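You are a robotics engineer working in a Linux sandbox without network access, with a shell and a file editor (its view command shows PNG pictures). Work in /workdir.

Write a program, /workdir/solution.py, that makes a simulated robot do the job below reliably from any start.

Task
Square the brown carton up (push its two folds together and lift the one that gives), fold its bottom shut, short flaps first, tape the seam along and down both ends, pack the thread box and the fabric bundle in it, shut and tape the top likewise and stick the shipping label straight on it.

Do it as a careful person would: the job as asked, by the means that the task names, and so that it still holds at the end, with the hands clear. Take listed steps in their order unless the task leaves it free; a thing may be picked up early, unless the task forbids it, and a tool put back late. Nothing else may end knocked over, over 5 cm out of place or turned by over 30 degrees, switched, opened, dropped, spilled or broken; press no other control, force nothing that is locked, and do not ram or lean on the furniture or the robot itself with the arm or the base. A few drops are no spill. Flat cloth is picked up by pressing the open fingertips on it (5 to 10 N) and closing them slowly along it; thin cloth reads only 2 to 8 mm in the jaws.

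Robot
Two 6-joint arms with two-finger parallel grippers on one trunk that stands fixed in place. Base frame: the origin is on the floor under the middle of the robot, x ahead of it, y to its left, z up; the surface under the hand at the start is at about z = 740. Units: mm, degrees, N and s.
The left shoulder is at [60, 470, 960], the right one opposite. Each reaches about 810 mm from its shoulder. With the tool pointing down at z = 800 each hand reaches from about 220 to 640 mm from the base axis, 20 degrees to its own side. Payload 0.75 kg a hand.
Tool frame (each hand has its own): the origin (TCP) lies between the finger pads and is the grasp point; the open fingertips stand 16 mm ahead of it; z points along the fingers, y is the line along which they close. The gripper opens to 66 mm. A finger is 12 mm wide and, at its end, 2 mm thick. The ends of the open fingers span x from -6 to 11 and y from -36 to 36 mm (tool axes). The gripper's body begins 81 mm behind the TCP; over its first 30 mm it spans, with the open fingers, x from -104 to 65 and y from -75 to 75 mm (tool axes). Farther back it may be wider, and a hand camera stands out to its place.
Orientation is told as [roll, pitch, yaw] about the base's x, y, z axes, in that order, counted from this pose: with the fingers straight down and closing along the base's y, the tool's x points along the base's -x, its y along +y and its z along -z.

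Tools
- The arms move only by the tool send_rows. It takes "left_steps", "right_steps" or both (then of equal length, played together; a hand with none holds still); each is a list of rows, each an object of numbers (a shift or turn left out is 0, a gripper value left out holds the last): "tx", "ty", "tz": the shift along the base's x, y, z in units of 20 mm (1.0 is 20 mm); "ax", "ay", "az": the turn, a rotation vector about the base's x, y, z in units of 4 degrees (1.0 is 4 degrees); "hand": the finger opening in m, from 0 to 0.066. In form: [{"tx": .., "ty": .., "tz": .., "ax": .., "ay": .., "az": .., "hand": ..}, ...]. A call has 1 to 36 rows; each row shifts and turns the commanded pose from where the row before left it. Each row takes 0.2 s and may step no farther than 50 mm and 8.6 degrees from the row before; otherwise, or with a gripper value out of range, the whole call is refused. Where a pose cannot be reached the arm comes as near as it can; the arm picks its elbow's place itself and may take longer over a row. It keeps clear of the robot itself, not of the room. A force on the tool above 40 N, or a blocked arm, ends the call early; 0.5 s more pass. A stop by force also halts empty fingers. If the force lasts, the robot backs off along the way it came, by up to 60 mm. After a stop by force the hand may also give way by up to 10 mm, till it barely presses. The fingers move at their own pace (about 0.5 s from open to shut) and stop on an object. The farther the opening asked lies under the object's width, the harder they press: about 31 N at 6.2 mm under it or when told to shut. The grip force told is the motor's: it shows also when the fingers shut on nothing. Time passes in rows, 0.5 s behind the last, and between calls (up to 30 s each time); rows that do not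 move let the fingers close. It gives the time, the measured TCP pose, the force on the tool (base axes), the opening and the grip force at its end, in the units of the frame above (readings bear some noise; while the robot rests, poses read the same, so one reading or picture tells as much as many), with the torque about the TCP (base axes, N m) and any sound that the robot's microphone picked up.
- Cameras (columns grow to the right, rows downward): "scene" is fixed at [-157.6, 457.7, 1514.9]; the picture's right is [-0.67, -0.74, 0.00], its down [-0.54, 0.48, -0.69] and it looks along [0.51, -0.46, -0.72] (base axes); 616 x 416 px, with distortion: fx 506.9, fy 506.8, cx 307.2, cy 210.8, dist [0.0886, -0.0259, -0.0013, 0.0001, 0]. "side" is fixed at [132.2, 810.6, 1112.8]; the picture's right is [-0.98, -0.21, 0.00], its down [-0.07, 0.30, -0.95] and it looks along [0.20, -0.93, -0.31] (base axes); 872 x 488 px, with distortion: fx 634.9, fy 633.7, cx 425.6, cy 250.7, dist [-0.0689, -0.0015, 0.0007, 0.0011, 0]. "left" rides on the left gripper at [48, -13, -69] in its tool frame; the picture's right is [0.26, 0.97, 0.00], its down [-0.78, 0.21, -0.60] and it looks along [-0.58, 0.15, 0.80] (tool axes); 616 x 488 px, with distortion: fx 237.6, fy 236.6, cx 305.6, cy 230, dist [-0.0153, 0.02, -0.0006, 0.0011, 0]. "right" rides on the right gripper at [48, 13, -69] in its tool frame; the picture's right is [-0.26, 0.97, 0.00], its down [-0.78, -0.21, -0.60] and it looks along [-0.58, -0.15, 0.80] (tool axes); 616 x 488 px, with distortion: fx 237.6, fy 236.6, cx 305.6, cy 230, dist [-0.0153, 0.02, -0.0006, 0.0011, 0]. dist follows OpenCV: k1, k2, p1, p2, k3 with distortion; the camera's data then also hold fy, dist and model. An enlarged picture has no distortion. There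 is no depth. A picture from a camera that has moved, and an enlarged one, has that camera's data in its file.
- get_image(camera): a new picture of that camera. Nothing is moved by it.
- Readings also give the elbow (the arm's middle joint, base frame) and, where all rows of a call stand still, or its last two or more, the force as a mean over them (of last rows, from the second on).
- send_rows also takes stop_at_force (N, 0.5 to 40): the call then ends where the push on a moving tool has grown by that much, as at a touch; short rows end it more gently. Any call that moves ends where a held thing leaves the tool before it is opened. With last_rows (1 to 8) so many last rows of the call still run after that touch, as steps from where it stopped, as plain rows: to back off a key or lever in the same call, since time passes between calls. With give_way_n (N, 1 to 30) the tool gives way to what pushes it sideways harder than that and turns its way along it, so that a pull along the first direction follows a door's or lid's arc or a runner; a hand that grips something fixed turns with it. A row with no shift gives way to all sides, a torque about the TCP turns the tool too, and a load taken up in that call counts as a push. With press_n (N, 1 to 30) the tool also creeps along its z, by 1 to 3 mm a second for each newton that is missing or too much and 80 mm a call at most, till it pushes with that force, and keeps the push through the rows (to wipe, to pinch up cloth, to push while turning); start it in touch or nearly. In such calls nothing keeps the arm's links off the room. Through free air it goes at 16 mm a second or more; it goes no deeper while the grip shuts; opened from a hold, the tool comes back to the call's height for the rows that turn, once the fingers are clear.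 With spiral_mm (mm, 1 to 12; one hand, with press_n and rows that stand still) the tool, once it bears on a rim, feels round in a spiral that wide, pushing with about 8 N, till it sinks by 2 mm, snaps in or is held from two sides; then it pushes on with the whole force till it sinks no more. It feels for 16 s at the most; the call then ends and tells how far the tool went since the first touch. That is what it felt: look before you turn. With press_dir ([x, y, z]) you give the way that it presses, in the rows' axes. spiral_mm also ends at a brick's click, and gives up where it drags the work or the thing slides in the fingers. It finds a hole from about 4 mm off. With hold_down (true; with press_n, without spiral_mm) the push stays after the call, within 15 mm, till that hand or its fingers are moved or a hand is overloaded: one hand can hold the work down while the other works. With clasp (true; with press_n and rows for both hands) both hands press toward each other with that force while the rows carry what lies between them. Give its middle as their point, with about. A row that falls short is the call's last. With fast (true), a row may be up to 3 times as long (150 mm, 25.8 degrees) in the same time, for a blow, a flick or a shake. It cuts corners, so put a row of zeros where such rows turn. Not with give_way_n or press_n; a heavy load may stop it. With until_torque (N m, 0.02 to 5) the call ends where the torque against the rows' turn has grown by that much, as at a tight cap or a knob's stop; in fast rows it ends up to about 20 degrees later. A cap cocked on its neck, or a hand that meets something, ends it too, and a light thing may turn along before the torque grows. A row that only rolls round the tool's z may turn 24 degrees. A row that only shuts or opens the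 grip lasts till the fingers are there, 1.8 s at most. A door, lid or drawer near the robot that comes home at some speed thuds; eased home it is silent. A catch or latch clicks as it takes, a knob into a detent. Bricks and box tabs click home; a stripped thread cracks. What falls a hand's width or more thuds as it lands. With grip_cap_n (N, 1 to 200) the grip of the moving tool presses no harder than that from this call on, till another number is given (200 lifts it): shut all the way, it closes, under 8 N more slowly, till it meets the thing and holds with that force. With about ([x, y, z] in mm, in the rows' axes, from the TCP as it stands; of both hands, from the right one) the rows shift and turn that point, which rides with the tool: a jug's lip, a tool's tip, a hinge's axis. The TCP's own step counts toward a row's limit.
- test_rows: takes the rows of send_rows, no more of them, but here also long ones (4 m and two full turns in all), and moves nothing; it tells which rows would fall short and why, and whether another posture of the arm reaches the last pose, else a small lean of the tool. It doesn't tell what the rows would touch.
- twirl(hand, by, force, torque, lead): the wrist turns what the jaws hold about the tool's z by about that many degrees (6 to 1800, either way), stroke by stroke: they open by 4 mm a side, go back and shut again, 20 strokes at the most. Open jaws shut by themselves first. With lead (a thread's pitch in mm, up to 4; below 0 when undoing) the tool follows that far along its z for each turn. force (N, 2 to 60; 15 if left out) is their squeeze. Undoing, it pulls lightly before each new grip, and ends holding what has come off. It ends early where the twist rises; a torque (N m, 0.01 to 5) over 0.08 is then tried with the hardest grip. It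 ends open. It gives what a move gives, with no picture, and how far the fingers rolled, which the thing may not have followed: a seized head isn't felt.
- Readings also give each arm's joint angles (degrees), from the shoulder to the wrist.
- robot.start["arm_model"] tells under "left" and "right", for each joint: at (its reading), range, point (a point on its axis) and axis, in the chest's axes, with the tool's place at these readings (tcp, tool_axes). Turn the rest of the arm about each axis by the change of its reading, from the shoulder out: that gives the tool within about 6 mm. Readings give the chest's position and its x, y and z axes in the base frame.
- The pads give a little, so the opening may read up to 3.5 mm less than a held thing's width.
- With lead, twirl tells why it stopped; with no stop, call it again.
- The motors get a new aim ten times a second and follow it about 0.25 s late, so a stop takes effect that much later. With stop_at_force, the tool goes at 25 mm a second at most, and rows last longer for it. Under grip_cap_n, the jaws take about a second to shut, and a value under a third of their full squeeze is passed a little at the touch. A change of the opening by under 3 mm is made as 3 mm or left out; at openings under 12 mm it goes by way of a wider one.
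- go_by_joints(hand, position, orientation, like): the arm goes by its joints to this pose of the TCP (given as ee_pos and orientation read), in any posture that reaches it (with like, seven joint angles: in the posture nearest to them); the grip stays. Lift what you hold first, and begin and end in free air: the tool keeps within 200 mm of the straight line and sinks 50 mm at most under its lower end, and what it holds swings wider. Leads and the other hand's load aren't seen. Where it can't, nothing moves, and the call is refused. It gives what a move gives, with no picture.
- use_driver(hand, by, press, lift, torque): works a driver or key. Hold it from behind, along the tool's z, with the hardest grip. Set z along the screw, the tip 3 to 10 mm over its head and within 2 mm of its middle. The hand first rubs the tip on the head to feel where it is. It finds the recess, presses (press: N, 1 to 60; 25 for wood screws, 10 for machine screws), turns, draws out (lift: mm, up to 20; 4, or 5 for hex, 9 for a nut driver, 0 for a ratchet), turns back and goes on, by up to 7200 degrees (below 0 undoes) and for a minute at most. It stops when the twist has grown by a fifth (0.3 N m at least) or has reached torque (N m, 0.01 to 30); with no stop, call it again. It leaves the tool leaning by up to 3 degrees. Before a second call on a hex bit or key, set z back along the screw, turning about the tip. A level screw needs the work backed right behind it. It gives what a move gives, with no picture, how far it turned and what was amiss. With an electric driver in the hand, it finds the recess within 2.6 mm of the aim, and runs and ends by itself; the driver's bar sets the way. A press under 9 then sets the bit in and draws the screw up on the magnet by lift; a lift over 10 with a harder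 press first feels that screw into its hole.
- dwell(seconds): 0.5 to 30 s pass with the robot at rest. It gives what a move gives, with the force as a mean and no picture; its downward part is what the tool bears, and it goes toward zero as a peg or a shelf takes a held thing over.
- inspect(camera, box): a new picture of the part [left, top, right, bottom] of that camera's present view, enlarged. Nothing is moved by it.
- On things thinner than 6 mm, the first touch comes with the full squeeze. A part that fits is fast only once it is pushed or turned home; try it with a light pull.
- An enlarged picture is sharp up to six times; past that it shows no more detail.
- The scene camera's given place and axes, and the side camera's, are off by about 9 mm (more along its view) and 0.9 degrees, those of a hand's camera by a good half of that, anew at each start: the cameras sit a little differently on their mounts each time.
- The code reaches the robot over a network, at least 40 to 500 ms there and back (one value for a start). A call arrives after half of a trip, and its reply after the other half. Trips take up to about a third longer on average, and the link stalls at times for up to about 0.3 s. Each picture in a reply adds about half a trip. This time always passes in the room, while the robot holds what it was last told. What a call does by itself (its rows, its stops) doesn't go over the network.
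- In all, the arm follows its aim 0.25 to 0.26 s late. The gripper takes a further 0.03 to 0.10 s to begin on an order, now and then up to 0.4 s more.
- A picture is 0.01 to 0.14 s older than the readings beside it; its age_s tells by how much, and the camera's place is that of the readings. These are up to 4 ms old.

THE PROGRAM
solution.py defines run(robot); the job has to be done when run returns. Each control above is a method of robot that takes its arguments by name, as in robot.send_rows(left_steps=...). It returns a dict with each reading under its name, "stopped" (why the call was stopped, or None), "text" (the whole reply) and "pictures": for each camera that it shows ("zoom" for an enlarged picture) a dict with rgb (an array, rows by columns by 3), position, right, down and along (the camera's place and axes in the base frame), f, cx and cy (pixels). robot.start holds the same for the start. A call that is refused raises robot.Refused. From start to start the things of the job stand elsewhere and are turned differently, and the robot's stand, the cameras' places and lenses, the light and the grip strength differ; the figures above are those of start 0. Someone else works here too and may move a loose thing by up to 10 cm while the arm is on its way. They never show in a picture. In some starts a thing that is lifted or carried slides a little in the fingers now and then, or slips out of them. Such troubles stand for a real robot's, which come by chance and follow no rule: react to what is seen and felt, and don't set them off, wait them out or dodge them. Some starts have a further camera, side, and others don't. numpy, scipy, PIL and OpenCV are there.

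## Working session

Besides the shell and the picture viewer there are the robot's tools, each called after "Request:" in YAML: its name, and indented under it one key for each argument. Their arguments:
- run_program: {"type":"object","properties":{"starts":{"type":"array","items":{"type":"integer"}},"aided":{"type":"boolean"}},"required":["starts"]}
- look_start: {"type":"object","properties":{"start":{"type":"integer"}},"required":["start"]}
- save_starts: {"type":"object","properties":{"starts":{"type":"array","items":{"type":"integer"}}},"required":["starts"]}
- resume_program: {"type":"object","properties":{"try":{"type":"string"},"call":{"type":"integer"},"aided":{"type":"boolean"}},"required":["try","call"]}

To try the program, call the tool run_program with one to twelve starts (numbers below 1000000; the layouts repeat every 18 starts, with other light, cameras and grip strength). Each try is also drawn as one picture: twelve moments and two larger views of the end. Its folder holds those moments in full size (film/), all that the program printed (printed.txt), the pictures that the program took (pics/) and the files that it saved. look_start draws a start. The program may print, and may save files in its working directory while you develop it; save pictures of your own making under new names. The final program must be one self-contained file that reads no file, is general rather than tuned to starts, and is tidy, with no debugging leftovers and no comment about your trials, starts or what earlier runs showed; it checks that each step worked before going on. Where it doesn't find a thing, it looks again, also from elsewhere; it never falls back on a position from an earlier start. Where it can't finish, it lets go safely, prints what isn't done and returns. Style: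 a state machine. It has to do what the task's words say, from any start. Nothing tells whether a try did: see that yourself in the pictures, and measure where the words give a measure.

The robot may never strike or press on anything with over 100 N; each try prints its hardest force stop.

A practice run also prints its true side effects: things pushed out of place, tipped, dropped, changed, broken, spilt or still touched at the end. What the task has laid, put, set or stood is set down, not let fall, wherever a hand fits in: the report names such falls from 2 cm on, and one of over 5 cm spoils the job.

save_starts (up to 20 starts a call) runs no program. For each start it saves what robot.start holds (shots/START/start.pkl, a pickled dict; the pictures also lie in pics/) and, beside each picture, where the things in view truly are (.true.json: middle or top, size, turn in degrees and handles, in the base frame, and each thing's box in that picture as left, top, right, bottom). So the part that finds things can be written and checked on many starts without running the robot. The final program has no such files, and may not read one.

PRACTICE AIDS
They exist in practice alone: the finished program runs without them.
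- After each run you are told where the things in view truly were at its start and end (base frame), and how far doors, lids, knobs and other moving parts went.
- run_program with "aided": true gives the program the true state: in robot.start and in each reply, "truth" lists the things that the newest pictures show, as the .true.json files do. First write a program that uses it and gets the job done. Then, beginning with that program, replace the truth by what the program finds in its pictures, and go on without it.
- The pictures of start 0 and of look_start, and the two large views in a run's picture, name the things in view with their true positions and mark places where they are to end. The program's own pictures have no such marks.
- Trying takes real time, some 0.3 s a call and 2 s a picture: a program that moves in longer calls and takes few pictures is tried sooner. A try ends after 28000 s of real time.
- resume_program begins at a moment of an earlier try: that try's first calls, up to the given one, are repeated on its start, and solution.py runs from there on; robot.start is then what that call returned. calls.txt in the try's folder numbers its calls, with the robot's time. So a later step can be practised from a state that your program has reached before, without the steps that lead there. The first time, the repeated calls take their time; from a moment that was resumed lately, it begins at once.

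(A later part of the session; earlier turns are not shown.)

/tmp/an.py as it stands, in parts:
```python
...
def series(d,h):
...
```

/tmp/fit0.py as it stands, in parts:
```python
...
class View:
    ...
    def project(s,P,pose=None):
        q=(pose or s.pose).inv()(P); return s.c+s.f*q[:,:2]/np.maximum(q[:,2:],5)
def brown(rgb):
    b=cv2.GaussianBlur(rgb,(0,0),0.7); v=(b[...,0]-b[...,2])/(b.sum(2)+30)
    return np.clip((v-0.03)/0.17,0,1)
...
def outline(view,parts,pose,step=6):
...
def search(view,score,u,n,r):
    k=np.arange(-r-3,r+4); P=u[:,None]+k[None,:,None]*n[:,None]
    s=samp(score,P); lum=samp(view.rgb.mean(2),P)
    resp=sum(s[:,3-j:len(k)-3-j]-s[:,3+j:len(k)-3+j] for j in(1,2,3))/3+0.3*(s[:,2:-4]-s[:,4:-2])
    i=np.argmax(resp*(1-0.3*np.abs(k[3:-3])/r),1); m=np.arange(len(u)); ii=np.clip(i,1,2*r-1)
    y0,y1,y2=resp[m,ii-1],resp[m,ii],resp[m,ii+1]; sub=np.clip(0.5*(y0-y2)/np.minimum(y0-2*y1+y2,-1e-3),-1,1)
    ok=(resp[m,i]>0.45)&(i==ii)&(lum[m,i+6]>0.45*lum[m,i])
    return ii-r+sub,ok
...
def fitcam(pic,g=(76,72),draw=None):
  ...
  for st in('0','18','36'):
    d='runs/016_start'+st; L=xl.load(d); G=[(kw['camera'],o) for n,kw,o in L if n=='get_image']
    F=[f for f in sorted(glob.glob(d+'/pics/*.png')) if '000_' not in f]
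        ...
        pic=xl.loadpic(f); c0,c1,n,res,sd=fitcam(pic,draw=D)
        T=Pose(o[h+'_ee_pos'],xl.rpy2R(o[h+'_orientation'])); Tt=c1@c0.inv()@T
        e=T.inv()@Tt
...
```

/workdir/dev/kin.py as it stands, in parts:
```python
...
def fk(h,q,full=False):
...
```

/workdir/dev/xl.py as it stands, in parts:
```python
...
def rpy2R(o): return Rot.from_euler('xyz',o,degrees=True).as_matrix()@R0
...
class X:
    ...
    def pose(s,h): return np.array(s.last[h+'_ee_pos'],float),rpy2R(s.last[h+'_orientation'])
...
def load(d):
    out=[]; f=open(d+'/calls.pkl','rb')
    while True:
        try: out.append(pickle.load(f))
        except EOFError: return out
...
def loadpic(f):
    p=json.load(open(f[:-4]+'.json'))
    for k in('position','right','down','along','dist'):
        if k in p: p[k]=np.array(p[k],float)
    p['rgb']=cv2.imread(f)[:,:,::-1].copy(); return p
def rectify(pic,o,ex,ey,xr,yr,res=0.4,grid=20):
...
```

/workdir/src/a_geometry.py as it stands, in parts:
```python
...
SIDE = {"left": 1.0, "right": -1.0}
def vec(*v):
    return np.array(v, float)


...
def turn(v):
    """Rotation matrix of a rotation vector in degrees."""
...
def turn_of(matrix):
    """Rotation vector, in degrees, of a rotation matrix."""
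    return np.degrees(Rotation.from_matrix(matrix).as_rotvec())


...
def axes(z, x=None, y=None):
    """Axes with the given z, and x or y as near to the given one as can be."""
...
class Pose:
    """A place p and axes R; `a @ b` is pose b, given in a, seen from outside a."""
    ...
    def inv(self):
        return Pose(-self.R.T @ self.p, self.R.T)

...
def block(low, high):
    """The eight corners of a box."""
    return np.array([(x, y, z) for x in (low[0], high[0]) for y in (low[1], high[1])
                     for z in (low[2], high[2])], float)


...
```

View /tmp/a.png

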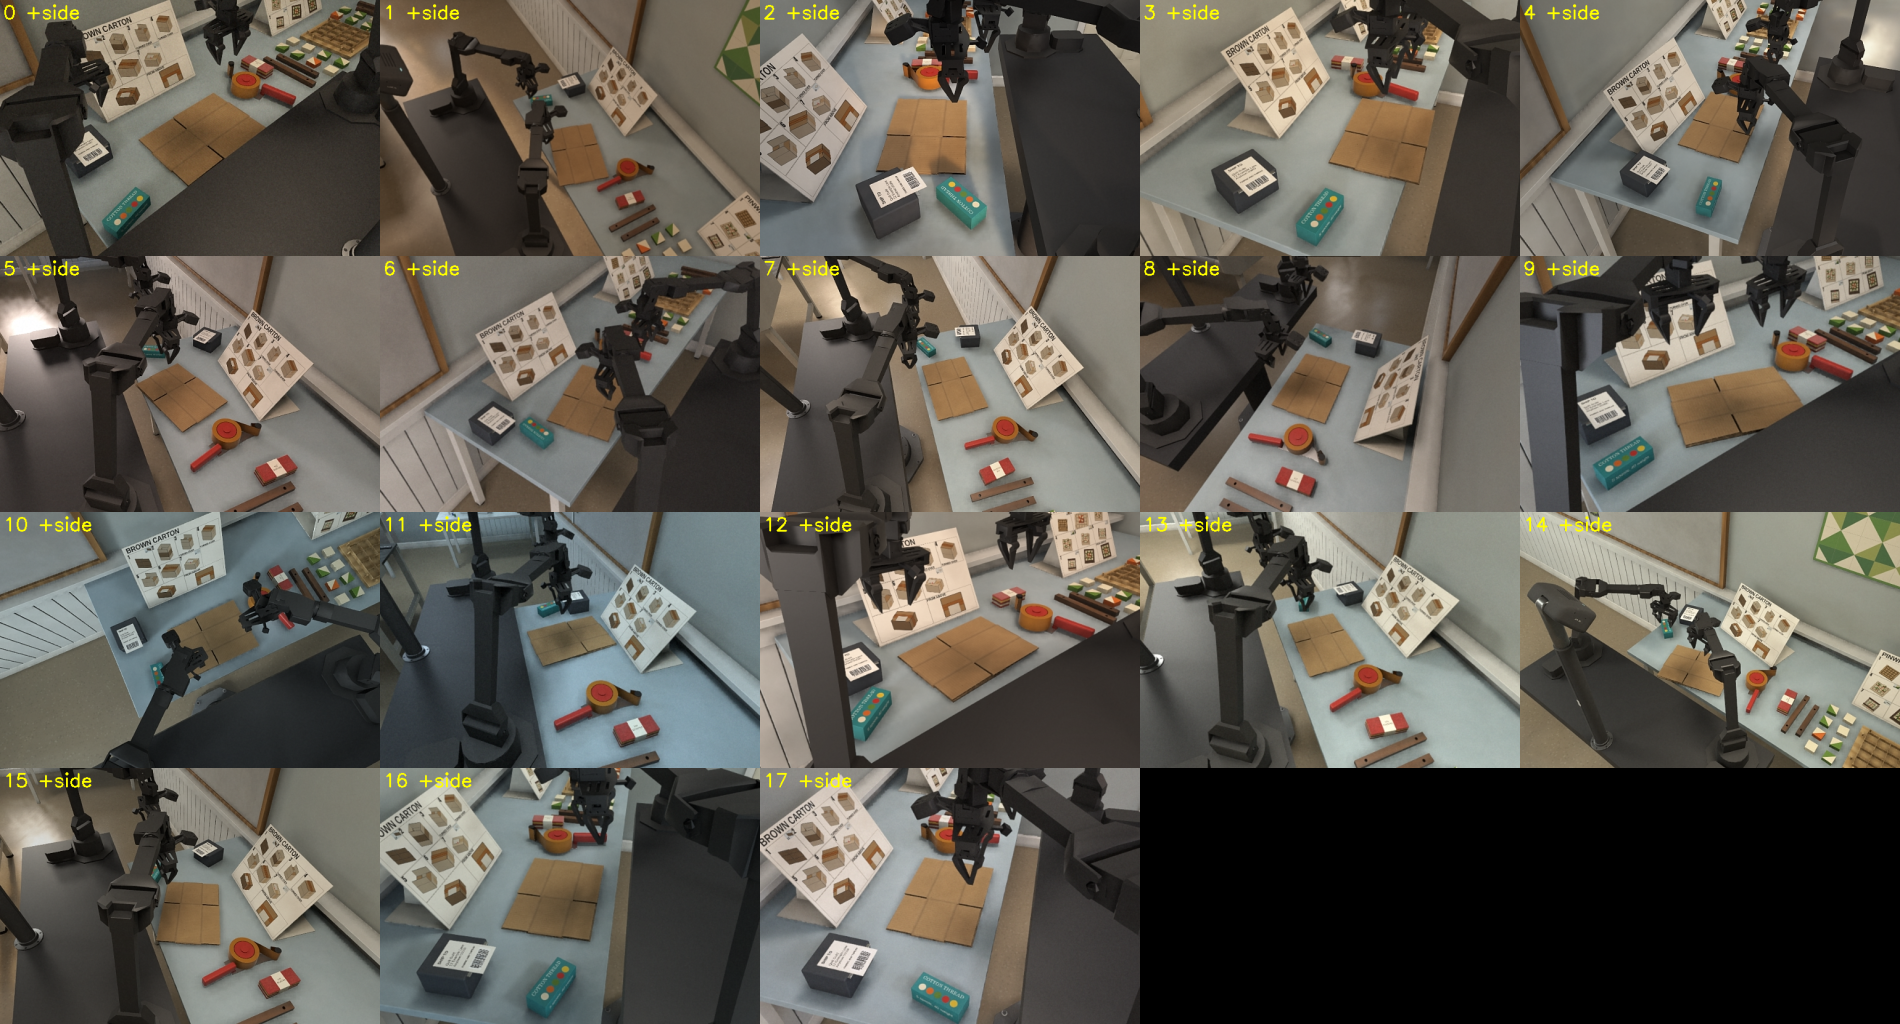

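```bash
cd /workdir; python3 - <<'EOF'
s=open('/tmp/fit0.py').read()
s=s.replace("G=[(kw['camera'],o) for n,kw,o in L if n=='get_image']","G=[(kw['camera'],L[i-1][2]) for i,(n,kw,o) in enumerate(L) if n=='get_image']")
s=s.replace("T=Pose(o[h+'_ee_pos'],xl.rpy2R(o[h+'_orientation'])); Tt","sg=SIDE[h]; M=Pose((48,-13*sg,-69),axes((-.58,.15*sg,.80),x=vec(.26*sg,.97,0))); T=c0@M.inv(); Tt")
open('/tmp/fit0.py','w').write(s)
EOF
python3 /tmp/fit0.py | awk '{$1=$1};1' | head -48
```

```text
0 l q [ 42 11 108 33 52 -27] dTCP [4.6 6.1 1.1] drot [-0.9 -0.6 -1.7] tool [ 0.9 6.4 -4.4] [ 0.7 -0.3 1.9] 127 0.38 1.8 0.3
0 l q [48 14 91 34 64 64] dTCP [3.1 9.9 2.5] drot [-1.1 -0.1 -1.8] tool [-4.9 5.5 -7.7] [0.2 1.1 1.8] 170 0.31 1.4 0.2
0 l q [51 23 98 36 47 49] dTCP [-1.7 9.4 0.7] drot [-1. -1.2 -1.9] tool [-0.7 8.2 -4.9] [0.7 0.1 2.4] 175 0.59 1.0 0.2
0 l q [ 51 29 79 14 75 -31] dTCP [7.6 4.6 2.4] drot [-1.2 0.6 -2.1] tool [ 2.6 7.6 -4.4] [ 1.1 -0.6 2.2] 199 0.47 1.2 0.2
0 l q [47 27 74 39 68 64] dTCP [ 6.2 11.6 1.4] drot [-1.6 0.3 -1.8] tool [-8. 5. -9.3] [0.2 1.7 1.7] 186 0.55 1.5 0.2
0 l q [ 39 20 100 48 61 8] dTCP [7.9 7. 1.5] drot [-0.9 0.4 -1.7] tool [-5.8 4.6 -7.7] [0.5 1.3 1.3] 160 0.25 1.4 0.3
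0 l q [ 25 14 123 74 61 -17] dTCP [ 0.9 8.2 -1.9] drot [-1. -1.6 -1.1] tool [-1.2 5.8 -6. ] [0.5 0.2 2.1] 140 0.4 1.0 0.2
0 l q [ 36 38 50 32 103 11] dTCP [-2.2 10.7 -1. ] drot [-2.3 -1.5 -1.6] tool [ 7.2 8.2 -1.3] [ 0.6 -1.2 2.8] 155 0.37 1.9 0.3
0 l q [34 39 76 46 80 -8] dTCP [-1.4 6.1 -0.3] drot [-1.7 -2.1 -1.5] tool [ 4.3 4. -2.1] [-0.1 -0.9 3. ] 178 0.45 1.1 0.2
0 l q [ 36 14 124 71 52 -41] dTCP [ 2. 7.6 -2.1] drot [-1.3 -1.5 -1.2] tool [ 1.2 6.5 -4.7] [ 0.7 -0.3 2.2] 122 0.29 0.9 0.2
0 l q [ 35 49 38 33 107 -24] dTCP [2.4 5.5 0.5] drot [-1.9 -1. -1.7] tool [ 3.9 3.3 -3.2] [ 0. -0.8 2.6] 152 0.44 1.4 0.2
0 l q [55 17 97 34 44 90] dTCP [0.1 6.8 3. ] drot [-0.4 -0.4 -1.9] tool [-3. 2.5 -6.4] [-0.5 0.7 1.8] 177 0.36 1.1 0.2
0 r q [ 29 1 119 60 49 70] dTCP [ -2.9 -10.3 1.4] drot [ 1.5 -1.5 0.7] tool [-5. -3.9 -8.8] [-0.7 1.4 -1.6] 176 0.64 1.9 0.3
0 r q [ 33 1 121 57 51 52] dTCP [ 9.8 -2.5 7.8] drot [0.6 1.5 0.2] tool [-1.8 9.5 -8.3] [0.6 1.2 0.9] 171 0.56 1.4 0.2
0 r q [32 21 94 40 76 27] dTCP [11.3 -6.4 5.3] drot [ 1.2 2.2 -0.1] tool [ -7.5 -0.6 -11.9] [-1.1 2.2 0.6] 178 0.54 1.2 0.2
0 r q [45 22 80 17 83 31] dTCP [17.1 3.8 8.2] drot [-0.3 3.7 0.3] tool [-15.1 2.3 -11.9] [-0.4 3.7 0.2] 171 0.25 1.3 0.2
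0 r q [ 44 14 83 5 82 -35] dTCP [-11.7 -7.1 5.3] drot [ 0.6 -1.3 0.5] tool [ 9.1 10.4 -4.9] [ 1.1 -0.9 -0.6] 150 0.4 3.2 0.5
0 r q [ 36 33 74 32 81 109] dTCP [-6.1 0.1 8.9] drot [ 0.1 -2.8 0.1] tool [ 4.5 -8.4 -5.2] [-2.5 -0.7 -1.2] 135 0.4 1.8 0.4
0 r q [ 26 34 74 39 100 32] dTCP [ 9.6 -6.2 1.7] drot [ 1.3 1.6 -0.3] tool [-5.8 -3. -9.6] [-1.2 1.7 -0. ] 170 0.58 1.9 0.3
0 r q [ 38 13 106 14 58 -47] dTCP [-7.7 -4.9 5.5] drot [ 0.3 -0.7 0.5] tool [ 5.3 7.1 -6. ] [ 0.6 -0.4 -0.6] 164 0.39 2.2 0.4
0 r q [ 19 25 78 20 103 -52] dTCP [-6.1 -6.6 6.4] drot [ 0.7 -0.5 0.2] tool [ 8.1 6.6 -3.4] [ 0.2 -0.6 -0.6] 138 0.48 1.8 0.3
0 r q [ 45 49 42 4 119 -5] dTCP [-15.3 5.5 8.8] drot [-0.6 -3.1 0.1] tool [ 8.7 16. -3.1] [ 2.5 -1.6 1.2] 151 0.31 1.4 0.3
0 r q [ 29 -9 125 50 57 39] dTCP [ 8.1 -6.1 7.7] drot [1. 1.2 0.4] tool [ -5.1 5.1 -10.5] [-0.1 1.6 0.4] 142 0.32 1.7 0.3
0 r q [ 11 9 102 49 89 40] dTCP [-3.4 -8.2 2.8] drot [ 1.3 -1.2 0.1] tool [ 1.5 -6.8 -6.1] [-1.1 0.2 -1.4] 139 0.3 2.2 0.3
18 l q [ 41 11 107 33 53 -27] dTCP [-1.1 7. 1.2] drot [-0.9 -0.1 -1.9] tool [ 5.3 2.5 -4.1] [1.1 0. 1.8] 129 0.43 1.2 0.2
18 l q [48 14 92 34 64 63] dTCP [3.2 3.5 5.8] drot [-1.5 0.2 -1.8] tool [-1.4 -0.8 -7.3] [0.4 1.5 1.8] 168 0.33 1.4 0.2
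18 l q [51 23 98 36 46 48] dTCP [0.7 3. 5.1] drot [-1.3 -0. -2. ] tool [ 0.2 0.1 -5.9] [0.6 1.3 1.9] 174 0.45 0.8 0.2
18 l q [ 51 29 79 14 75 -31] dTCP [2.6 7.1 2.3] drot [-1. 1.3 -2.2] tool [ 6.1 3.4 -3.6] [ 1.6 -0.2 2.1] 198 0.44 1.2 0.2
18 l q [47 27 75 39 67 64] dTCP [4. 5.9 4.9] drot [-2.1 -0.2 -1.9] tool [-2.6 0.6 -8.2] [0.8 1.7 2.1] 172 0.43 1.8 0.3
18 l q [ 38 21 100 49 61 7] dTCP [4.3 3. 5.1] drot [-1.3 0.7 -1.7] tool [-2.3 -0.8 -6.9] [0.9 1.7 1.3] 164 0.23 1.4 0.3
18 l q [ 25 14 124 74 61 -18] dTCP [-0.2 4.8 3.2] drot [-1.4 -1.3 -1.4] tool [ 1.5 0.2 -5.5] [0.8 0.8 2.1] 134 0.37 1.1 0.2
18 l q [ 36 38 51 32 102 11] dTCP [-4.6 8.5 1.8] drot [-2.5 -0.5 -1.7] tool [ 8.7 4.2 -1.9] [ 1.4 -0.5 2.7] 154 0.32 1.8 0.3
18 l q [34 39 77 46 80 -8] dTCP [-4.4 4.1 3.4] drot [-2. -1.3 -1.6] tool [ 6.6 -0.7 -2.1] [ 0.6 -0.3 2.8] 179 0.47 1.2 0.2
18 l q [ 36 15 124 71 52 -41] dTCP [-2. 5.2 1.8] drot [-1.6 -1.2 -1.7] tool [ 3.8 1. -4.4] [1.1 0.2 2.3] 125 0.26 0.8 0.2
18 l q [ 35 49 38 32 108 -24] dTCP [-3.2 7. 3.7] drot [-1.7 -0.5 -1.9] tool [ 7.6 -2.2 -3.3] [ 0.3 -0.4 2.6] 158 0.36 1.6 0.3
18 l q [56 16 98 34 43 90] dTCP [4. 0.5 6.9] drot [-0.9 0. -1.8] tool [ 1. -5. -6.2] [-0.4 1.2 1.5] 181 0.34 1.1 0.2
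18 r q [ 29 1 119 60 48 69] dTCP [-6.7 -5.2 0.1] drot [ 0.4 -1.4 0.2] tool [-1.8 -7.2 -4.1] [-0.8 0.2 -1.2] 184 0.62 2.3 0.4
18 r q [ 33 2 121 57 51 52] dTCP [ 4.3 -1.4 3.6] drot [-0.1 0.9 -0.3] tool [-0.8 4.2 -4. ] [0.4 0.2 0.9] 177 0.53 1.3 0.2
18 r q [32 22 93 40 76 27] dTCP [10.5 -3.3 0.4] drot [ 0.4 2.2 -0.3] tool [-9.1 -0.1 -6.2] [-0.5 1.9 1. ] 178 0.24 1.3 0.2
18 r q [45 22 80 17 83 31] dTCP [14.1 -0.9 3.2] drot [0.1 2.6 0. ] tool [-12.4 -2.7 -7. ] [-0.6 2.5 0.3] 178 0.22 1.3 0.2
18 r q [ 44 15 83 6 83 -35] dTCP [-4.6 -8.2 1.5] drot [ 1.4 -0.8 0.3] tool [ 8.9 2.9 -1.7] [ 0.5 -1.5 -0.4] 150 0.32 2.4 0.4
18 r q [ 36 33 73 32 81 109] dTCP [-12.7 1.7 7.2] drot [-0.9 -3.3 0.5] tool [ 5.7 -13.6 -0.6] [-2.7 -1.7 -1.2] 138 0.37 1.6 0.3
18 r q [ 26 34 74 39 100 31] dTCP [ 6. -9. -1.9] drot [ 1. 1.1 -0.6] tool [-5.5 -7.4 -5.9] [-1.2 1.1 0.2] 172 0.59 2.0 0.4
18 r q [ 38 13 105 14 58 -47] dTCP [-2.5 -5.1 0.8] drot [ 1.1 -0.6 0.4] tool [ 5.3 1.5 -1.7] [ 0.2 -1.1 -0.5] 167 0.37 1.7 0.3
18 r q [ 19 26 77 20 103 -52] dTCP [-3.7 -7.9 2. ] drot [ 1.2 -0.5 -0.2] tool [ 8.7 2. -1.2] [ 0.1 -1.2 -0.5] 142 0.39 1.6 0.3
18 r q [ 45 50 42 4 120 -4] dTCP [-11.5 0.3 4.8] drot [-0. -3. -0.2] tool [8.3 9.3 0.5] [ 2. -2. 1.2] 163 0.39 1.3 0.2
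18 r q [ 29 -8 124 50 57 40] dTCP [ 6. -4.8 3.9] drot [ 0.3 0.9 -0. ] tool [-4.7 2.7 -6.7] [0.1 0.7 0.6] 157 0.29 1.4 0.2
18 r q [ 11 10 102 49 89 39] dTCP [-5.8 -8.5 0.7] drot [ 0.7 -1.3 -0.3] tool [ 1.4 -9.3 -4.2] [-1.1 -0.5 -1. ] 148 0.33 2.6 0.4
```

```bash
cd /workdir; cat > /tmp/cal.py <<'EOF'
import sys,pickle; sys.path.insert(0,'/workdir/dev')
exec(open('/workdir/src/a_geometry.py').read())
import kin,xl
sys.path.insert(0,'/tmp'); from an import series
np.set_printoptions(precision=1,suppress=True,linewidth=170)
OUT=pickle.load(open('/tmp/cal.pkl','rb'))
for (st,h),rows in OUT.items():
    S=series('runs/016_start'+st,h)
    print(st,h)
    for q,p,R,pt,Rt,n,res,sd in rows:
        _,_,J,e,w=kin.fk(h,q,True)
        dq=np.degrees(np.linalg.solve(J,np.r_[(pt-p)/1000,np.radians(turn_of(Rt@R.T))]))
        k=min(range(len(S)),key=lambda i:np.abs(S[i][2]-q).sum()+(S[i][4] is None)*99)
        wt=w+(pt-Rt[:,2]*199.7)-(p-R[:,2]*199.7)-w
        # gravity torque of the hand (com 90 mm ahead of the wrist)
        com=w+R[:,2]*90; ax=J[3:]; tg=[ax[:,j]@np.cross(com-w,[0,0,-1.]) for j in(3,4,5)]
        if st!='36': print('  q',np.round(q).astype(int),'dq',dq,'dw',wt,'tg',np.round(tg[:2]),'v',np.sign(S[k][4]).astype(int))
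EOF
python3 /tmp/cal.py | awk '{$1=$1};1'
```

```text
0 left
q [ 42 11 108 33 52 -27] dq [-1.5 -0.2 0.3 1.1 0.6 -3.9] dw [ 5.6 8.2 -0.1] tg [-34. 7.] v [ 1 1 -1 1 -1 -1]
q [48 14 91 34 64 64] dq [-1.7 -0.9 1.2 1.5 0.9 -4. ] dw [ 5.9 11.7 0.6] tg [-44. 10.] v [ 1 -1 -1 -1 1 1]
q [51 23 98 36 47 49] dq [-0.7 -1.6 2.8 1.5 -1. -4.6] dw [-2.1 11.5 -0.4] tg [-33. 9.] v [ 1 1 1 1 -1 -1]
q [ 51 29 79 14 75 -31] dq [-1.5 0.1 -0.5 1.2 0.8 -3.9] dw [10.7 7.3 1.4] tg [-20. -5.] v [ 1 -1 -1 -1 1 -1]
q [47 27 74 39 68 64] dq [-2. -0.6 1.4 2.2 1.1 -4.5] dw [10.4 14.1 -1.9] tg [-51. 9.] v [ 1 -1 1 1 -1 1]
q [ 39 20 100 48 61 8] dq [-1.8 0.9 -1.2 0.3 2.7 -2.5] dw [12.2 7.3 -0.7] tg [-51. -15.] v [-1 -1 1 1 -1 -1]
q [ 25 14 123 74 61 -17] dq [-1.5 0.1 0.8 -0. 1.1 -3.6] dw [ 1.2 9.1 -3.4] tg [-51. -50.] v [-1 -1 1 1 1 -1]
q [ 36 38 50 32 103 11] dq [-1. -3.8 6.9 -0.1 -3.5 -5.3] dw [-4.8 14.8 -1.1] tg [-46. -15.] v [ 1 1 -1 -1 1 1]
q [34 39 76 46 80 -8] dq [-0.4 -1.5 2.6 0. -1.4 -4.1] dw [-4. 7.5 0.6] tg [-57. -28.] v [-1 1 1 1 -1 -1]
q [ 36 14 124 71 52 -41] dq [-1.5 0.1 1.1 0.9 0.8 -4.6] dw [ 1.8 9.4 -4. ] tg [-44. -41.] v [ 1 -1 1 1 -1 -1]
q [ 35 49 38 33 107 -24] dq [-0.7 -1.5 2.7 0. -1.4 -3.8] dw [1.2 8.1 0.4] tg [-46. -18.] v [ 1 1 -1 -1 1 1]
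q [55 17 97 34 44 90] dq [-0.9 -1. 1. 1.4 0.9 -3.5] dw [2.9 7.4 2.3] tg [-32. 25.] v [ 1 -1 1 -1 -1 1]
0 right
q [ 29 1 119 60 49 70] dq [-1.8 -1.5 2.5 2.6 0.6 -5.1] dw [ -4.3 -13.8 -2.7] tg [-51. -9.] v [ 1 1 1 1 -1 -1]
q [ 33 1 121 57 51 52] dq [-1.9 1. -2.5 -0.7 3.4 1. ] dw [13.7 -3.8 5.8] tg [-50. -12.] v [ 1 -1 1 -1 -1 -1]
q [32 21 94 40 76 27] dq [-2.3 1.6 -2.5 1.3 3.5 -0.8] dw [16.9 -9.9 -0.1] tg [-51. -22.] v [ 1 1 -1 -1 1 -1]
q [45 22 80 17 83 31] dq [-2.2 4.6 -8.2 2. 7. -1. ] dw [29.6 5. 4.3] tg [-25. -10.] v [ 1 1 -1 -1 1 1]
q [ 44 14 83 5 82 -35] dq [ 0.6 -3.7 4.2 -0.4 -2. -0. ] dw [-16.1 -9.3 5.4] tg [-8. -0.] v [-1 -1 1 -1 -1 -1]
q [ 36 33 74 32 81 109] dq [ 1. -3.1 2.8 -1.3 -2.4 -0. ] dw [-14.3 0.2 12.4] tg [-45. -15.] v [-1 -1 1 1 -1 1]
q [ 26 34 74 39 100 32] dq [-1.7 1.7 -2.2 1.3 2.3 -0.6] dw [ 13. -10. -3.8] tg [-53. -39.] v [-1 1 -1 -1 1 -1]
q [ 38 13 106 14 58 -47] dq [ 0.2 -2.4 2.3 -0.1 -0.6 -0.3] dw [-9.8 -5.8 5.5] tg [-16. 5.] v [ 1 -1 1 -1 -1 -1]
q [ 19 25 78 20 103 -52] dq [-0.7 -2.3 2.3 0.1 -0.4 -1.2] dw [-7.4 -8.4 6.9] tg [-29. -38.] v [-1 1 -1 1 1 1]
q [ 45 49 42 4 119 -5] dq [ 2.3 -4.5 6.2 -1.4 -3.6 2.3] dw [-24.8 7.5 12.2] tg [ -5. -46.] v [ 1 1 -1 -1 1 1]
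q [ 29 -9 125 50 57 39] dq [-2.7 0.7 -1.8 0.6 3.7 -1.2] dw [12.1 -8.6 4.8] tg [-52. -5.] v [ 1 -1 1 1 -1 1]
q [ 11 9 102 49 89 40] dq [-1.4 -1.4 1.7 0.5 0.2 -2.6] dw [ -5.7 -10.8 1.1] tg [-63. -32.] v [-1 1 -1 -1 1 1]
18 left
q [ 41 11 107 33 53 -27] dq [-1.2 -0.7 1.1 1.4 0.7 -3.9] dw [ 1.6 8.9 -0.3] tg [-34. 6.] v [ 1 1 -1 1 -1 -1]
q [48 14 92 34 64 63] dq [-1.3 -0.2 -0.4 1.7 1.5 -3.4] dw [7. 6.3 3. ] tg [-44. 9.] v [ 1 -1 -1 -1 1 1]
q [51 23 98 36 46 48] dq [-0.9 -0.6 0.4 1.9 1.1 -3.9] dw [4.1 5.8 2.8] tg [-33. 9.] v [ 1 1 1 1 -1 -1]
q [ 51 29 79 14 75 -31] dq [-1.4 -0.4 0.5 1.5 0.9 -3.9] dw [7.8 8.8 1. ] tg [-20. -5.] v [ 1 -1 -1 -1 1 -1]
q [47 27 75 39 67 64] dq [-1.4 -0.5 0.7 2.2 0.7 -4.2] dw [7.2 9.8 0.8] tg [-51. 9.] v [ 1 -1 1 1 -1 1]
q [ 38 21 100 49 61 7] dq [-1.3 0.6 -1.4 0.7 2.9 -2. ] dw [9.8 4.3 1.6] tg [-51. -15.] v [-1 -1 1 1 -1 -1]
q [ 25 14 124 74 61 -18] dq [-1.1 -0.2 0.3 -0. 1.7 -2.7] dw [1.6 6.2 0.1] tg [-51. -51.] v [-1 -1 1 1 1 -1]
q [ 36 38 51 32 102 11] dq [-0.9 -3.3 5.9 0.8 -2.4 -4.6] dw [-4.2 13.1 -0.1] tg [-46. -15.] v [ 1 1 -1 -1 1 1]
q [34 39 77 46 80 -8] dq [-0.3 -1.5 2.4 0.6 -0.6 -3.6] dw [-4.7 5.9 2.3] tg [-57. -29.] v [-1 1 1 1 -1 -1]
q [ 36 15 124 71 52 -41] dq [-1. -0.4 1. 0.8 1.2 -3.9] dw [-0.3 7. -1.1] tg [-44. -42.] v [ 1 -1 1 1 -1 -1]
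q [ 35 49 38 32 108 -24] dq [-0.5 -2.9 5. 0. -1.6 -4. ] dw [-2.9 8.5 3. ] tg [-46. -19.] v [ 1 1 -1 -1 1 1]
q [56 16 98 34 43 90] dq [-1.1 -0. -1.1 1.6 1.9 -3.1] dw [7.6 2.4 5.2] tg [-31. 25.] v [ 1 -1 1 -1 -1 1]
18 right
q [ 29 1 119 60 48 69] dq [-0.1 -1.8 2.5 1.2 -0.9 -2.5] dw [-9.3 -6. -1. ] tg [-51. -9.] v [ 1 1 1 1 -1 -1]
q [ 33 2 121 57 51 52] dq [-0.8 0.3 -1.2 -0.8 1.5 1.5] dw [ 5.8 -1.2 3.6] tg [-50. -12.] v [ 1 -1 1 -1 -1 -1]
q [32 22 93 40 76 27] dq [-1.6 2.2 -2.7 0.8 2.9 -0. ] dw [15.8 -4.8 -3.6] tg [-51. -22.] v [ 1 1 -1 -1 1 -1]
q [45 22 80 17 83 31] dq [-2.1 2.9 -4.8 1.5 4.2 -1.3] dw [22.5 -1.1 0.6] tg [-25. -10.] v [ 1 1 -1 -1 1 1]
q [ 44 15 83 6 83 -35] dq [-0.6 -2.8 3.8 0.5 -2.5 -1.1] dw [ -7.2 -13.1 1.3] tg [-8. -0.] v [-1 -1 1 -1 -1 -1]
q [ 36 33 73 32 81 109] dq [ 1.9 -3.8 4.1 -2.2 -3.2 0.6] dw [-22.1 5. 12.5] tg [-45. -14.] v [-1 -1 1 1 -1 1]
q [ 26 34 74 39 100 31] dq [-1.7 0.7 -0. 0.8 0.9 -1.2] dw [ 7.8 -12.7 -5.8] tg [-53. -39.] v [-1 1 -1 -1 1 -1]
q [ 38 13 105 14 58 -47] dq [-0.6 -1.4 2.1 0.9 -1.5 -1.8] dw [-4.2 -8.8 0.1] tg [-16. 5.] v [ 1 -1 1 -1 -1 -1]
q [ 19 26 77 20 103 -52] dq [-1.1 -1.9 2.6 0.4 -1.1 -1.6] dw [ -5.3 -11.8 2.1] tg [-29. -38.] v [-1 1 -1 1 1 1]
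q [ 45 50 42 4 120 -4] dq [ 1.5 -5.3 8.4 -1.4 -5.3 1.5] dw [-20.4 0.1 8.8] tg [ -5. -47.] v [ 1 1 -1 -1 1 1]
q [ 29 -8 124 50 57 40] dq [-1.8 0.5 -1.2 -0. 2.3 -0.2] dw [ 8.1 -5.5 3. ] tg [-52. -4.] v [ 1 -1 1 1 -1 1]
q [ 11 10 102 49 89 39] dq [-1.2 -2. 2.7 0.1 -0.6 -2.2] dw [ -9.4 -10.4 0.6] tg [-64. -32.] v [-1 1 -1 -1 1 1]
36 left
36 right
```

```bash
cd /workdir; python3 - <<'EOF'
exec(open('/tmp/fit0.py').read().split("if __name__")[0])
d='runs/016_start0'
fs=sorted(glob.glob(d+'/pics/*.png')); fs=[f for f in fs if '000_' not in f]
ims=[]
for f in(fs[2],fs[15]):
    pic=xl.loadpic(f); c0,c1,n,res,sd=fitcam(pic)
    pic['position']=c1.p; pic['right'],pic['down'],pic['along']=c1.R.T
    ims.append(xl.rectify(pic,(345,-65,750),(0,1,0),(1,0,0),(-200,200),(-145,145),res=0.45))
cv2.imwrite('/tmp/a.png',np.hstack(ims))
EOF
```

```text
(no output)
```

View /tmp/a.png

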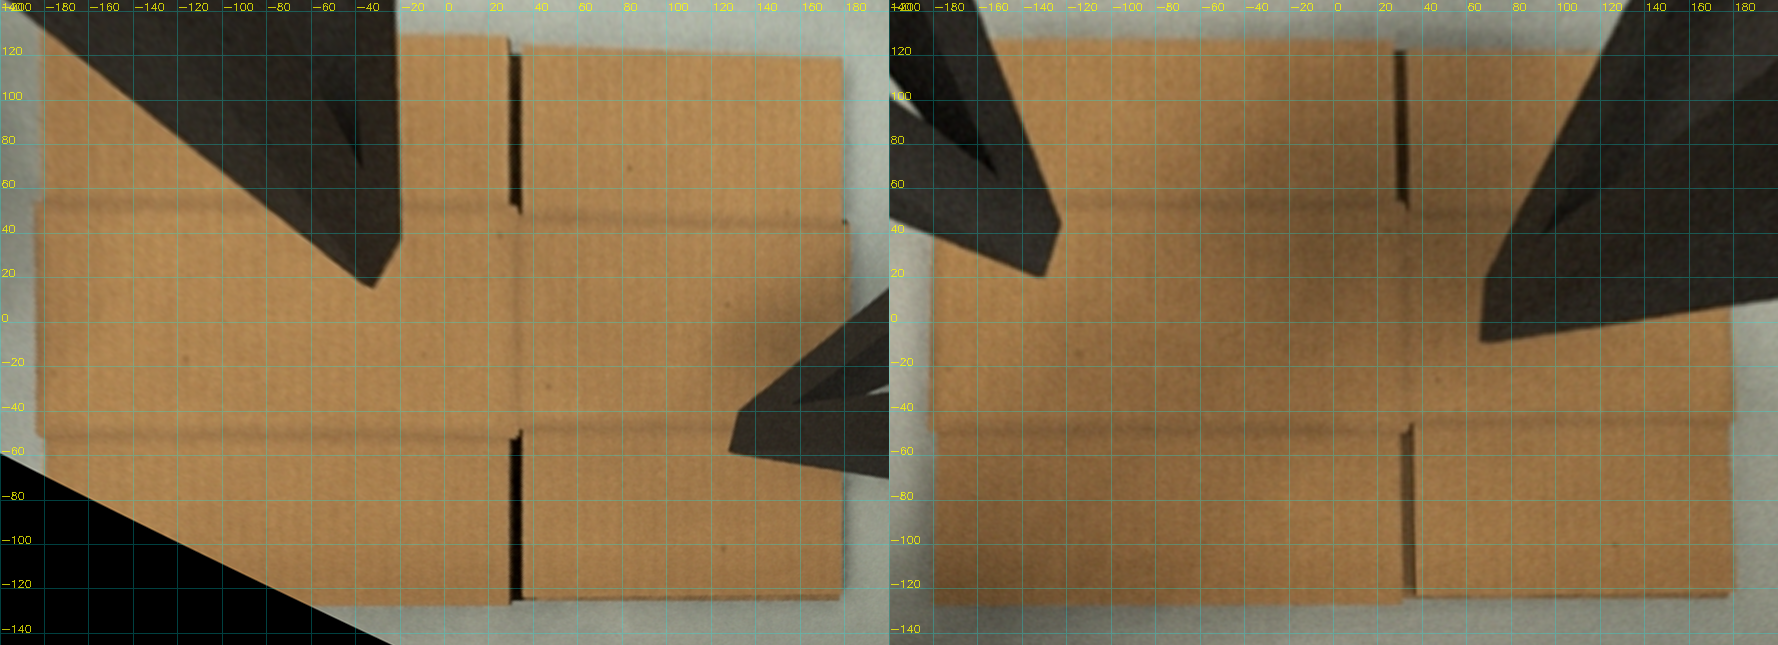

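```bash
cd /workdir; cat > /tmp/fit1.py <<'EOF'
exec(open('/tmp/fit0.py').read().split("if __name__")[0])
def flatparts(g):
    l,s,iL,iR,wL,wR=g[:6]
    def slab(hx,y0,y1,z0,z1):
        b=block((345-hx,y0,0),(345+hx,y1,3.5)); b[:,2]+=np.where(b[:,1]==y0,z0,z1); return b
    return [slab(50.5+l,-92,115-iL,740,740),slab(50.5+l,-245+iR,-38,749.3,749.3),slab(50.5+s,-32,115-iL,749,744),slab(50.5+s,-245+iR,-98,745.7,740.3),
            slab(50.5,-95,115+wL,740,740),slab(50.5,-245-wR,-35,749.3,749.3),slab(46.5,-35,115,749,744),slab(46.5,-245,-95,745.7,740.3)]
g=np.array([76,72,2.,2,2,2,0])
import pickle
views=[]
for st in('0','18','36'):
    d='runs/016_start'+st; L=xl.load(d); G=[(kw['camera'],L[i-1][2]) for i,(n,kw,o) in enumerate(L) if n=='get_image']
    F=[f for f in sorted(glob.glob(d+'/pics/*.png')) if '000_' not in f]
    for f,(h,o) in zip(F,G):
        pic=xl.loadpic(f); c0,c1,*_=fitcam(pic,g); v=View(pic); views.append([st,h,o,v,brown(v.rgb),c1])
for it in range(6):
    A=0;B=0;RES=[];info=[]
    for w in views:
        st,h,o,v,sc,c=w; parts=flatparts(g)
        a,b,t,n,u=outline(v,parts,c,4); d,ok=search(v,sc,u,n,4); a,b,t,n,tg=a[ok],b[ok],t[ok],n[ok],(u+d[:,None]*n)[ok]
        def f(x):
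            V=np.vstack(flatparts(g+x[6:])); return ((v.project(V[a]*(1-t)+V[b]*t,Pose(c.p+x[:3],turn(x[3:6])@c.R))-tg)*n).sum(1)+g[6]+x[12]
        r=f(np.zeros(13)); J=np.array([(f(e*1e-3)-r)/1e-3 for e in np.eye(13)]).T; W=1/(1+(r/0.6)**2)
        H=J.T@(J*W[:,None]); y=-J.T@(W*r); Hi=np.linalg.inv(H[:6,:6]+1e-3*np.eye(6))
        A=A+H[6:,6:]-H[6:,:6]@Hi@H[:6,6:]; B=B+y[6:]-H[6:,:6]@Hi@y[:6]; info.append((Hi,H,y)); RES.append(np.median(np.abs(r)))
    A=A+np.diag([0,0,0,0,3000,3000,0]); dg=np.linalg.solve(A,B); g=g+dg
    for w,(Hi,H,y) in zip(views,info):
        x=Hi@(y[:6]-H[:6,6:]@dg); w[5]=Pose(w[5].p+x[:3],turn(x[3:])@w[5].R)
    print(g.round(2).tolist(),np.mean(RES))
OUT={}
for (st,h,o,v,sc,c),(Hi,_,_) in zip(views,info):
    sg=SIDE[h]; M=Pose((48,-13*sg,-69),axes((-.58,.15*sg,.80),x=vec(.26*sg,.97,0))); T=v.pose@M.inv(); Tt=c@M.inv(); e=T.inv()@Tt
    if st!='36': print(st,h[0],'q',np.round(kin.q6(o,h)).astype(int),'dTCP',Tt.p-T.p,'drot',turn_of(Tt.R@T.R.T),'tool',e.p,turn_of(e.R))
    OUT.setdefault((st,h),[]).append((kin.q6(o,h),T.p,T.R,Tt.p,Tt.R,0,0,Hi))
pickle.dump(OUT,open('/tmp/cal.pkl','wb'))
EOF
python3 /tmp/fit1.py | awk '{$1=$1};1' | head -31
```

```text
[76.07, 72.47, 1.91, 1.78, 2.0, 1.99, 0.22] 0.28406163004951374
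[76.06, 72.7, 1.87, 1.7, 2.01, 1.98, 0.32] 0.25569917561676647
[76.06, 72.85, 1.86, 1.66, 2.01, 1.97, 0.35] 0.2611695436522434
[76.04, 72.95, 1.86, 1.64, 2.01, 1.95, 0.37] 0.26700710980010567
[76.02, 73.03, 1.86, 1.63, 2.01, 1.94, 0.4] 0.2732362857159847
[76.01, 73.09, 1.86, 1.64, 2.02, 1.93, 0.4] 0.2760477249209524
0 l q [ 42 11 108 33 52 -27] dTCP [5. 5.9 3.4] drot [-0.7 -0.7 -1.9] tool [-0.1 5.6 -6.3] [ 0.5 -0.1 2.1]
0 l q [48 14 91 34 64 64] dTCP [-0.6 7.9 3.4] drot [-0.9 -0.9 -1.9] tool [-0.7 5.5 -6.6] [0.3 0.4 2.2]
0 l q [51 23 98 36 47 49] dTCP [-0.1 5.7 3.6] drot [-0.5 -0.8 -1.9] tool [-0.3 3.3 -5.9] [0.1 0.3 2.1]
0 l q [ 51 29 79 14 75 -31] dTCP [4.4 2.7 3.9] drot [-1. -0. -2.1] tool [ 1.3 3.9 -5. ] [ 0.3 -0.5 2.2]
0 l q [47 27 74 39 68 64] dTCP [0.5 7. 3.5] drot [-1. -0.9 -1.9] tool [-0.9 3.9 -6.8] [0.1 0.5 2.3]
0 l q [ 39 20 100 48 61 8] dTCP [3.9 5.7 2.3] drot [-0.8 -0.6 -1.6] tool [-2. 3.1 -6.3] [0.3 0.5 1.8]
0 l q [ 25 14 123 74 61 -17] dTCP [1.6 7.3 0.5] drot [-0.7 -1.5 -1.1] tool [-1. 3.3 -6.6] [0.2 0.2 2. ]
0 l q [ 36 38 50 32 103 11] dTCP [0.6 6.9 2.6] drot [-1.6 -1.1 -1.8] tool [ 3.8 4.5 -4.4] [ 0.3 -0.6 2.5]
0 l q [34 39 76 46 80 -8] dTCP [0.9 4.8 2. ] drot [-1.4 -1.5 -1.4] tool [ 2.3 2.1 -4.2] [ 0. -0.4 2.4]
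0 l q [ 36 14 124 71 52 -41] dTCP [2.3 6.5 1.8] drot [-0.8 -1.5 -1.3] tool [ 0.3 3. -6.5] [ 0.2 -0.1 2.2]
0 l q [ 35 49 38 33 107 -24] dTCP [2. 2.5 4.6] drot [-1.3 -1.1 -1.8] tool [ 1.3 -0.3 -5.5] [-0.4 -0.3 2.4]
0 l q [55 17 97 34 44 90] dTCP [-1.9 4.9 3.7] drot [-0.3 -0.8 -2. ] tool [-0.3 2.9 -5.7] [-0.3 0.4 2.1]
0 r q [ 29 1 119 60 49 70] dTCP [ 2. -4.9 5.6] drot [ 0.3 -0.2 0.4] tool [ 0.6 2.3 -7.3] [ 0.1 0.4 -0.4]
0 r q [ 33 1 121 57 51 52] dTCP [ 6.3 -2.7 7.8] drot [0.3 0.7 0.3] tool [ 0. 6.6 -8. ] [0.3 0.7 0.3]
0 r q [32 21 94 40 76 27] dTCP [ 7. -1.8 6.9] drot [0.4 1.2 0.3] tool [-2.8 3. -9.1] [-0.2 1.3 0.2]
0 r q [45 22 80 17 83 31] dTCP [4.8 0.4 8.5] drot [0.1 1.1 0.3] tool [-2.6 1.1 -9.3] [-0.3 1.1 -0.1]
0 r q [ 44 14 83 5 82 -35] dTCP [-5.3 -1.8 7.7] drot [-0.3 -0. 0.3] tool [ 2.5 5.4 -7.5] [ 0.1 0.3 -0.3]
0 r q [ 36 33 74 32 81 109] dTCP [ 6.1 -7.9 3.4] drot [ 0.8 0.5 -0.2] tool [-6.2 2.6 -8.1] [0.3 0.9 0. ]
0 r q [ 26 34 74 39 100 32] dTCP [ 9.1 -2.4 3.8] drot [0.6 1.4 0.1] tool [-4.1 1.1 -9.2] [-0.3 1.5 0.1]
0 r q [ 38 13 106 14 58 -47] dTCP [-4.2 -2.1 7.2] drot [-0.2 0.2 0.3] tool [ 1.5 4.4 -7.2] [-0.2 0.2 -0.3]
0 r q [ 19 25 78 20 103 -52] dTCP [ 0.4 -1.1 8.4] drot [-0.1 0.6 0.5] tool [ 0.9 4. -7.5] [-0.5 0.5 -0.3]
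0 r q [ 45 49 42 4 119 -5] dTCP [-1. 1.1 8. ] drot [0.1 0.2 0.2] tool [ 3.8 2.3 -6.8] [-0.1 0.1 -0.2]
0 r q [ 29 -9 125 50 57 39] dTCP [ 2.7 -2.7 7.7] drot [0.3 0.1 0.5] tool [ 0.6 3.9 -7.7] [ 0. 0.5 -0.3]
0 r q [ 11 9 102 49 89 40] dTCP [ 3.1 -2.9 5.9] drot [ 0.4 -0.1 0.3] tool [ 1.5 2.2 -6.8] [-0. 0.3 -0.4]
18 l q [ 41 11 107 33 53 -27] dTCP [-0.6 6.5 3.6] drot [-0.7 -0.1 -2. ] tool [ 4. 1.7 -6.1] [0.9 0.2 1.9]
```

```bash
cd /workdir; cat > /tmp/cal.py <<'EOF'
import sys,pickle; sys.path.insert(0,'/workdir/dev')
exec(open('/workdir/src/a_geometry.py').read())
import kin,xl
np.set_printoptions(precision=1,suppress=True,linewidth=170)
OUT=pickle.load(open('/tmp/cal.pkl','rb'))
def skew(v): return np.array([[0,-v[2],v[1]],[v[2],0,-v[0]],[-v[1],v[0],0]])
for model in('tool','tool+joint'):
  print(model)
  for (st,h),rows in OUT.items():
    A=[];b=[];W=[]
    for q,p,R,pt,Rt,_,_,Hi in rows:
        J=kin.fk(h,q,True)[2].copy(); J[:3]*=1000*np.pi/180
        T=np.zeros((6,6)); T[:3,:3]=R; T[3:,3:]=R
        A.append(np.c_[T,J[:,:5]*(model!='tool')]); b.append(np.r_[pt-p,turn_of(Rt@R.T)])
    w=np.tile([1/2]*3+[1/.4]*3,len(rows)); A=np.vstack(A); b=np.concatenate(b)
    pr=np.diag([1/8]*3+[1/3]*3+[1/1.]*5)
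    x=np.linalg.lstsq(np.vstack([A*w[:,None],pr]),np.r_[b*w,np.zeros(11)],rcond=None)[0]
    r=(b-A@x).reshape(-1,6); print(st,h,x,'res',r.std(0),'max',np.abs(r).max(0))
EOF
python3 /tmp/cal.py | awk '{$1=$1};1'
```

```text
tool
0 left [ 0.3 3.4 -5.8 0.1 0. 2.2 0. 0. 0. 0. 0. ] res [1.9 1. 0.7 0.2 0.4 0.1] max [3.4 2.4 1.8 0.6 0.6 0.3]
0 right [-0.4 3.2 -7.8 -0.1 0.6 -0.1 0. 0. 0. 0. 0. ] res [2.1 2. 1.1 0.3 0.4 0.1] max [3.1 5.5 2.2 0.5 0.9 0.2]
18 left [ 3.6 -1.6 -5.2 0.6 0.5 2.2 0. 0. 0. 0. 0. ] res [1.5 1.1 0.7 0.2 0.3 0.2] max [2.7 2.5 1.6 0.7 0.5 0.4]
18 right [ 0.4 -2. -4. -0.3 -0.2 -0. 0. 0. 0. 0. 0. ] res [2.2 1.3 1. 0.2 0.5 0.2] max [4. 3. 2.3 0.4 1.2 0.5]
36 left [ 1.2 4.4 -12.7 0.1 0.2 2.1 0. 0. 0. 0. 0. ] res [1.4 1. 0.7 0.2 0.3 0.1] max [2.6 2.1 1.6 0.6 0.5 0.2]
36 right [-1.7 2.6 4.3 -0.4 0.8 0.4 0. 0. 0. 0. 0. ] res [2.1 1.3 0.8 0.3 0.5 0.1] max [3.3 3. 1.8 0.4 1. 0.4]
tool+joint
0 left [-0.4 3.9 -2.6 -0.2 0.1 2.5 -0.3 -0.5 0.3 0.4 0.1] res [1.6 0.9 0.6 0.2 0.3 0.1] max [2.7 1.7 1.1 0.4 0.6 0.2]
0 right [-1.6 4. -5.4 0.1 0.4 -0.5 -0.4 -0.2 0.1 0.2 0.6] res [1.8 1.2 1.2 0.2 0.4 0.2] max [3.1 2.5 2.7 0.4 0.9 0.3]
18 left [ 3.6 -1.2 -2.5 0.2 0.5 2.5 -0.3 -0.3 0.1 0.4 0.2] res [1.2 1. 0.6 0.2 0.3 0.2] max [2.4 2.2 1.1 0.5 0.5 0.3]
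18 right [ 0.1 -1.6 -3.4 -0.4 -0.5 -0.2 -0.2 0.2 -0.3 0. 0.6] res [2.1 0.7 1. 0.1 0.6 0.1] max [3.7 1.5 2.3 0.3 1.2 0.3]
36 left [ 1.5 4.6 -10.3 -0.3 0.3 2.5 -0.4 -0.2 0.1 0.4 0.2] res [1.2 0.9 0.5 0.2 0.2 0.1] max [2.1 1.5 1. 0.5 0.5 0.2]
36 right [-2.1 3.2 4.9 -0.4 0.4 0.2 -0.3 0.2 -0.2 0.1 0.6] res [1.9 0.8 0.8 0.2 0.5 0.1] max [2.8 1.2 1.9 0.3 0.9 0.2]
```

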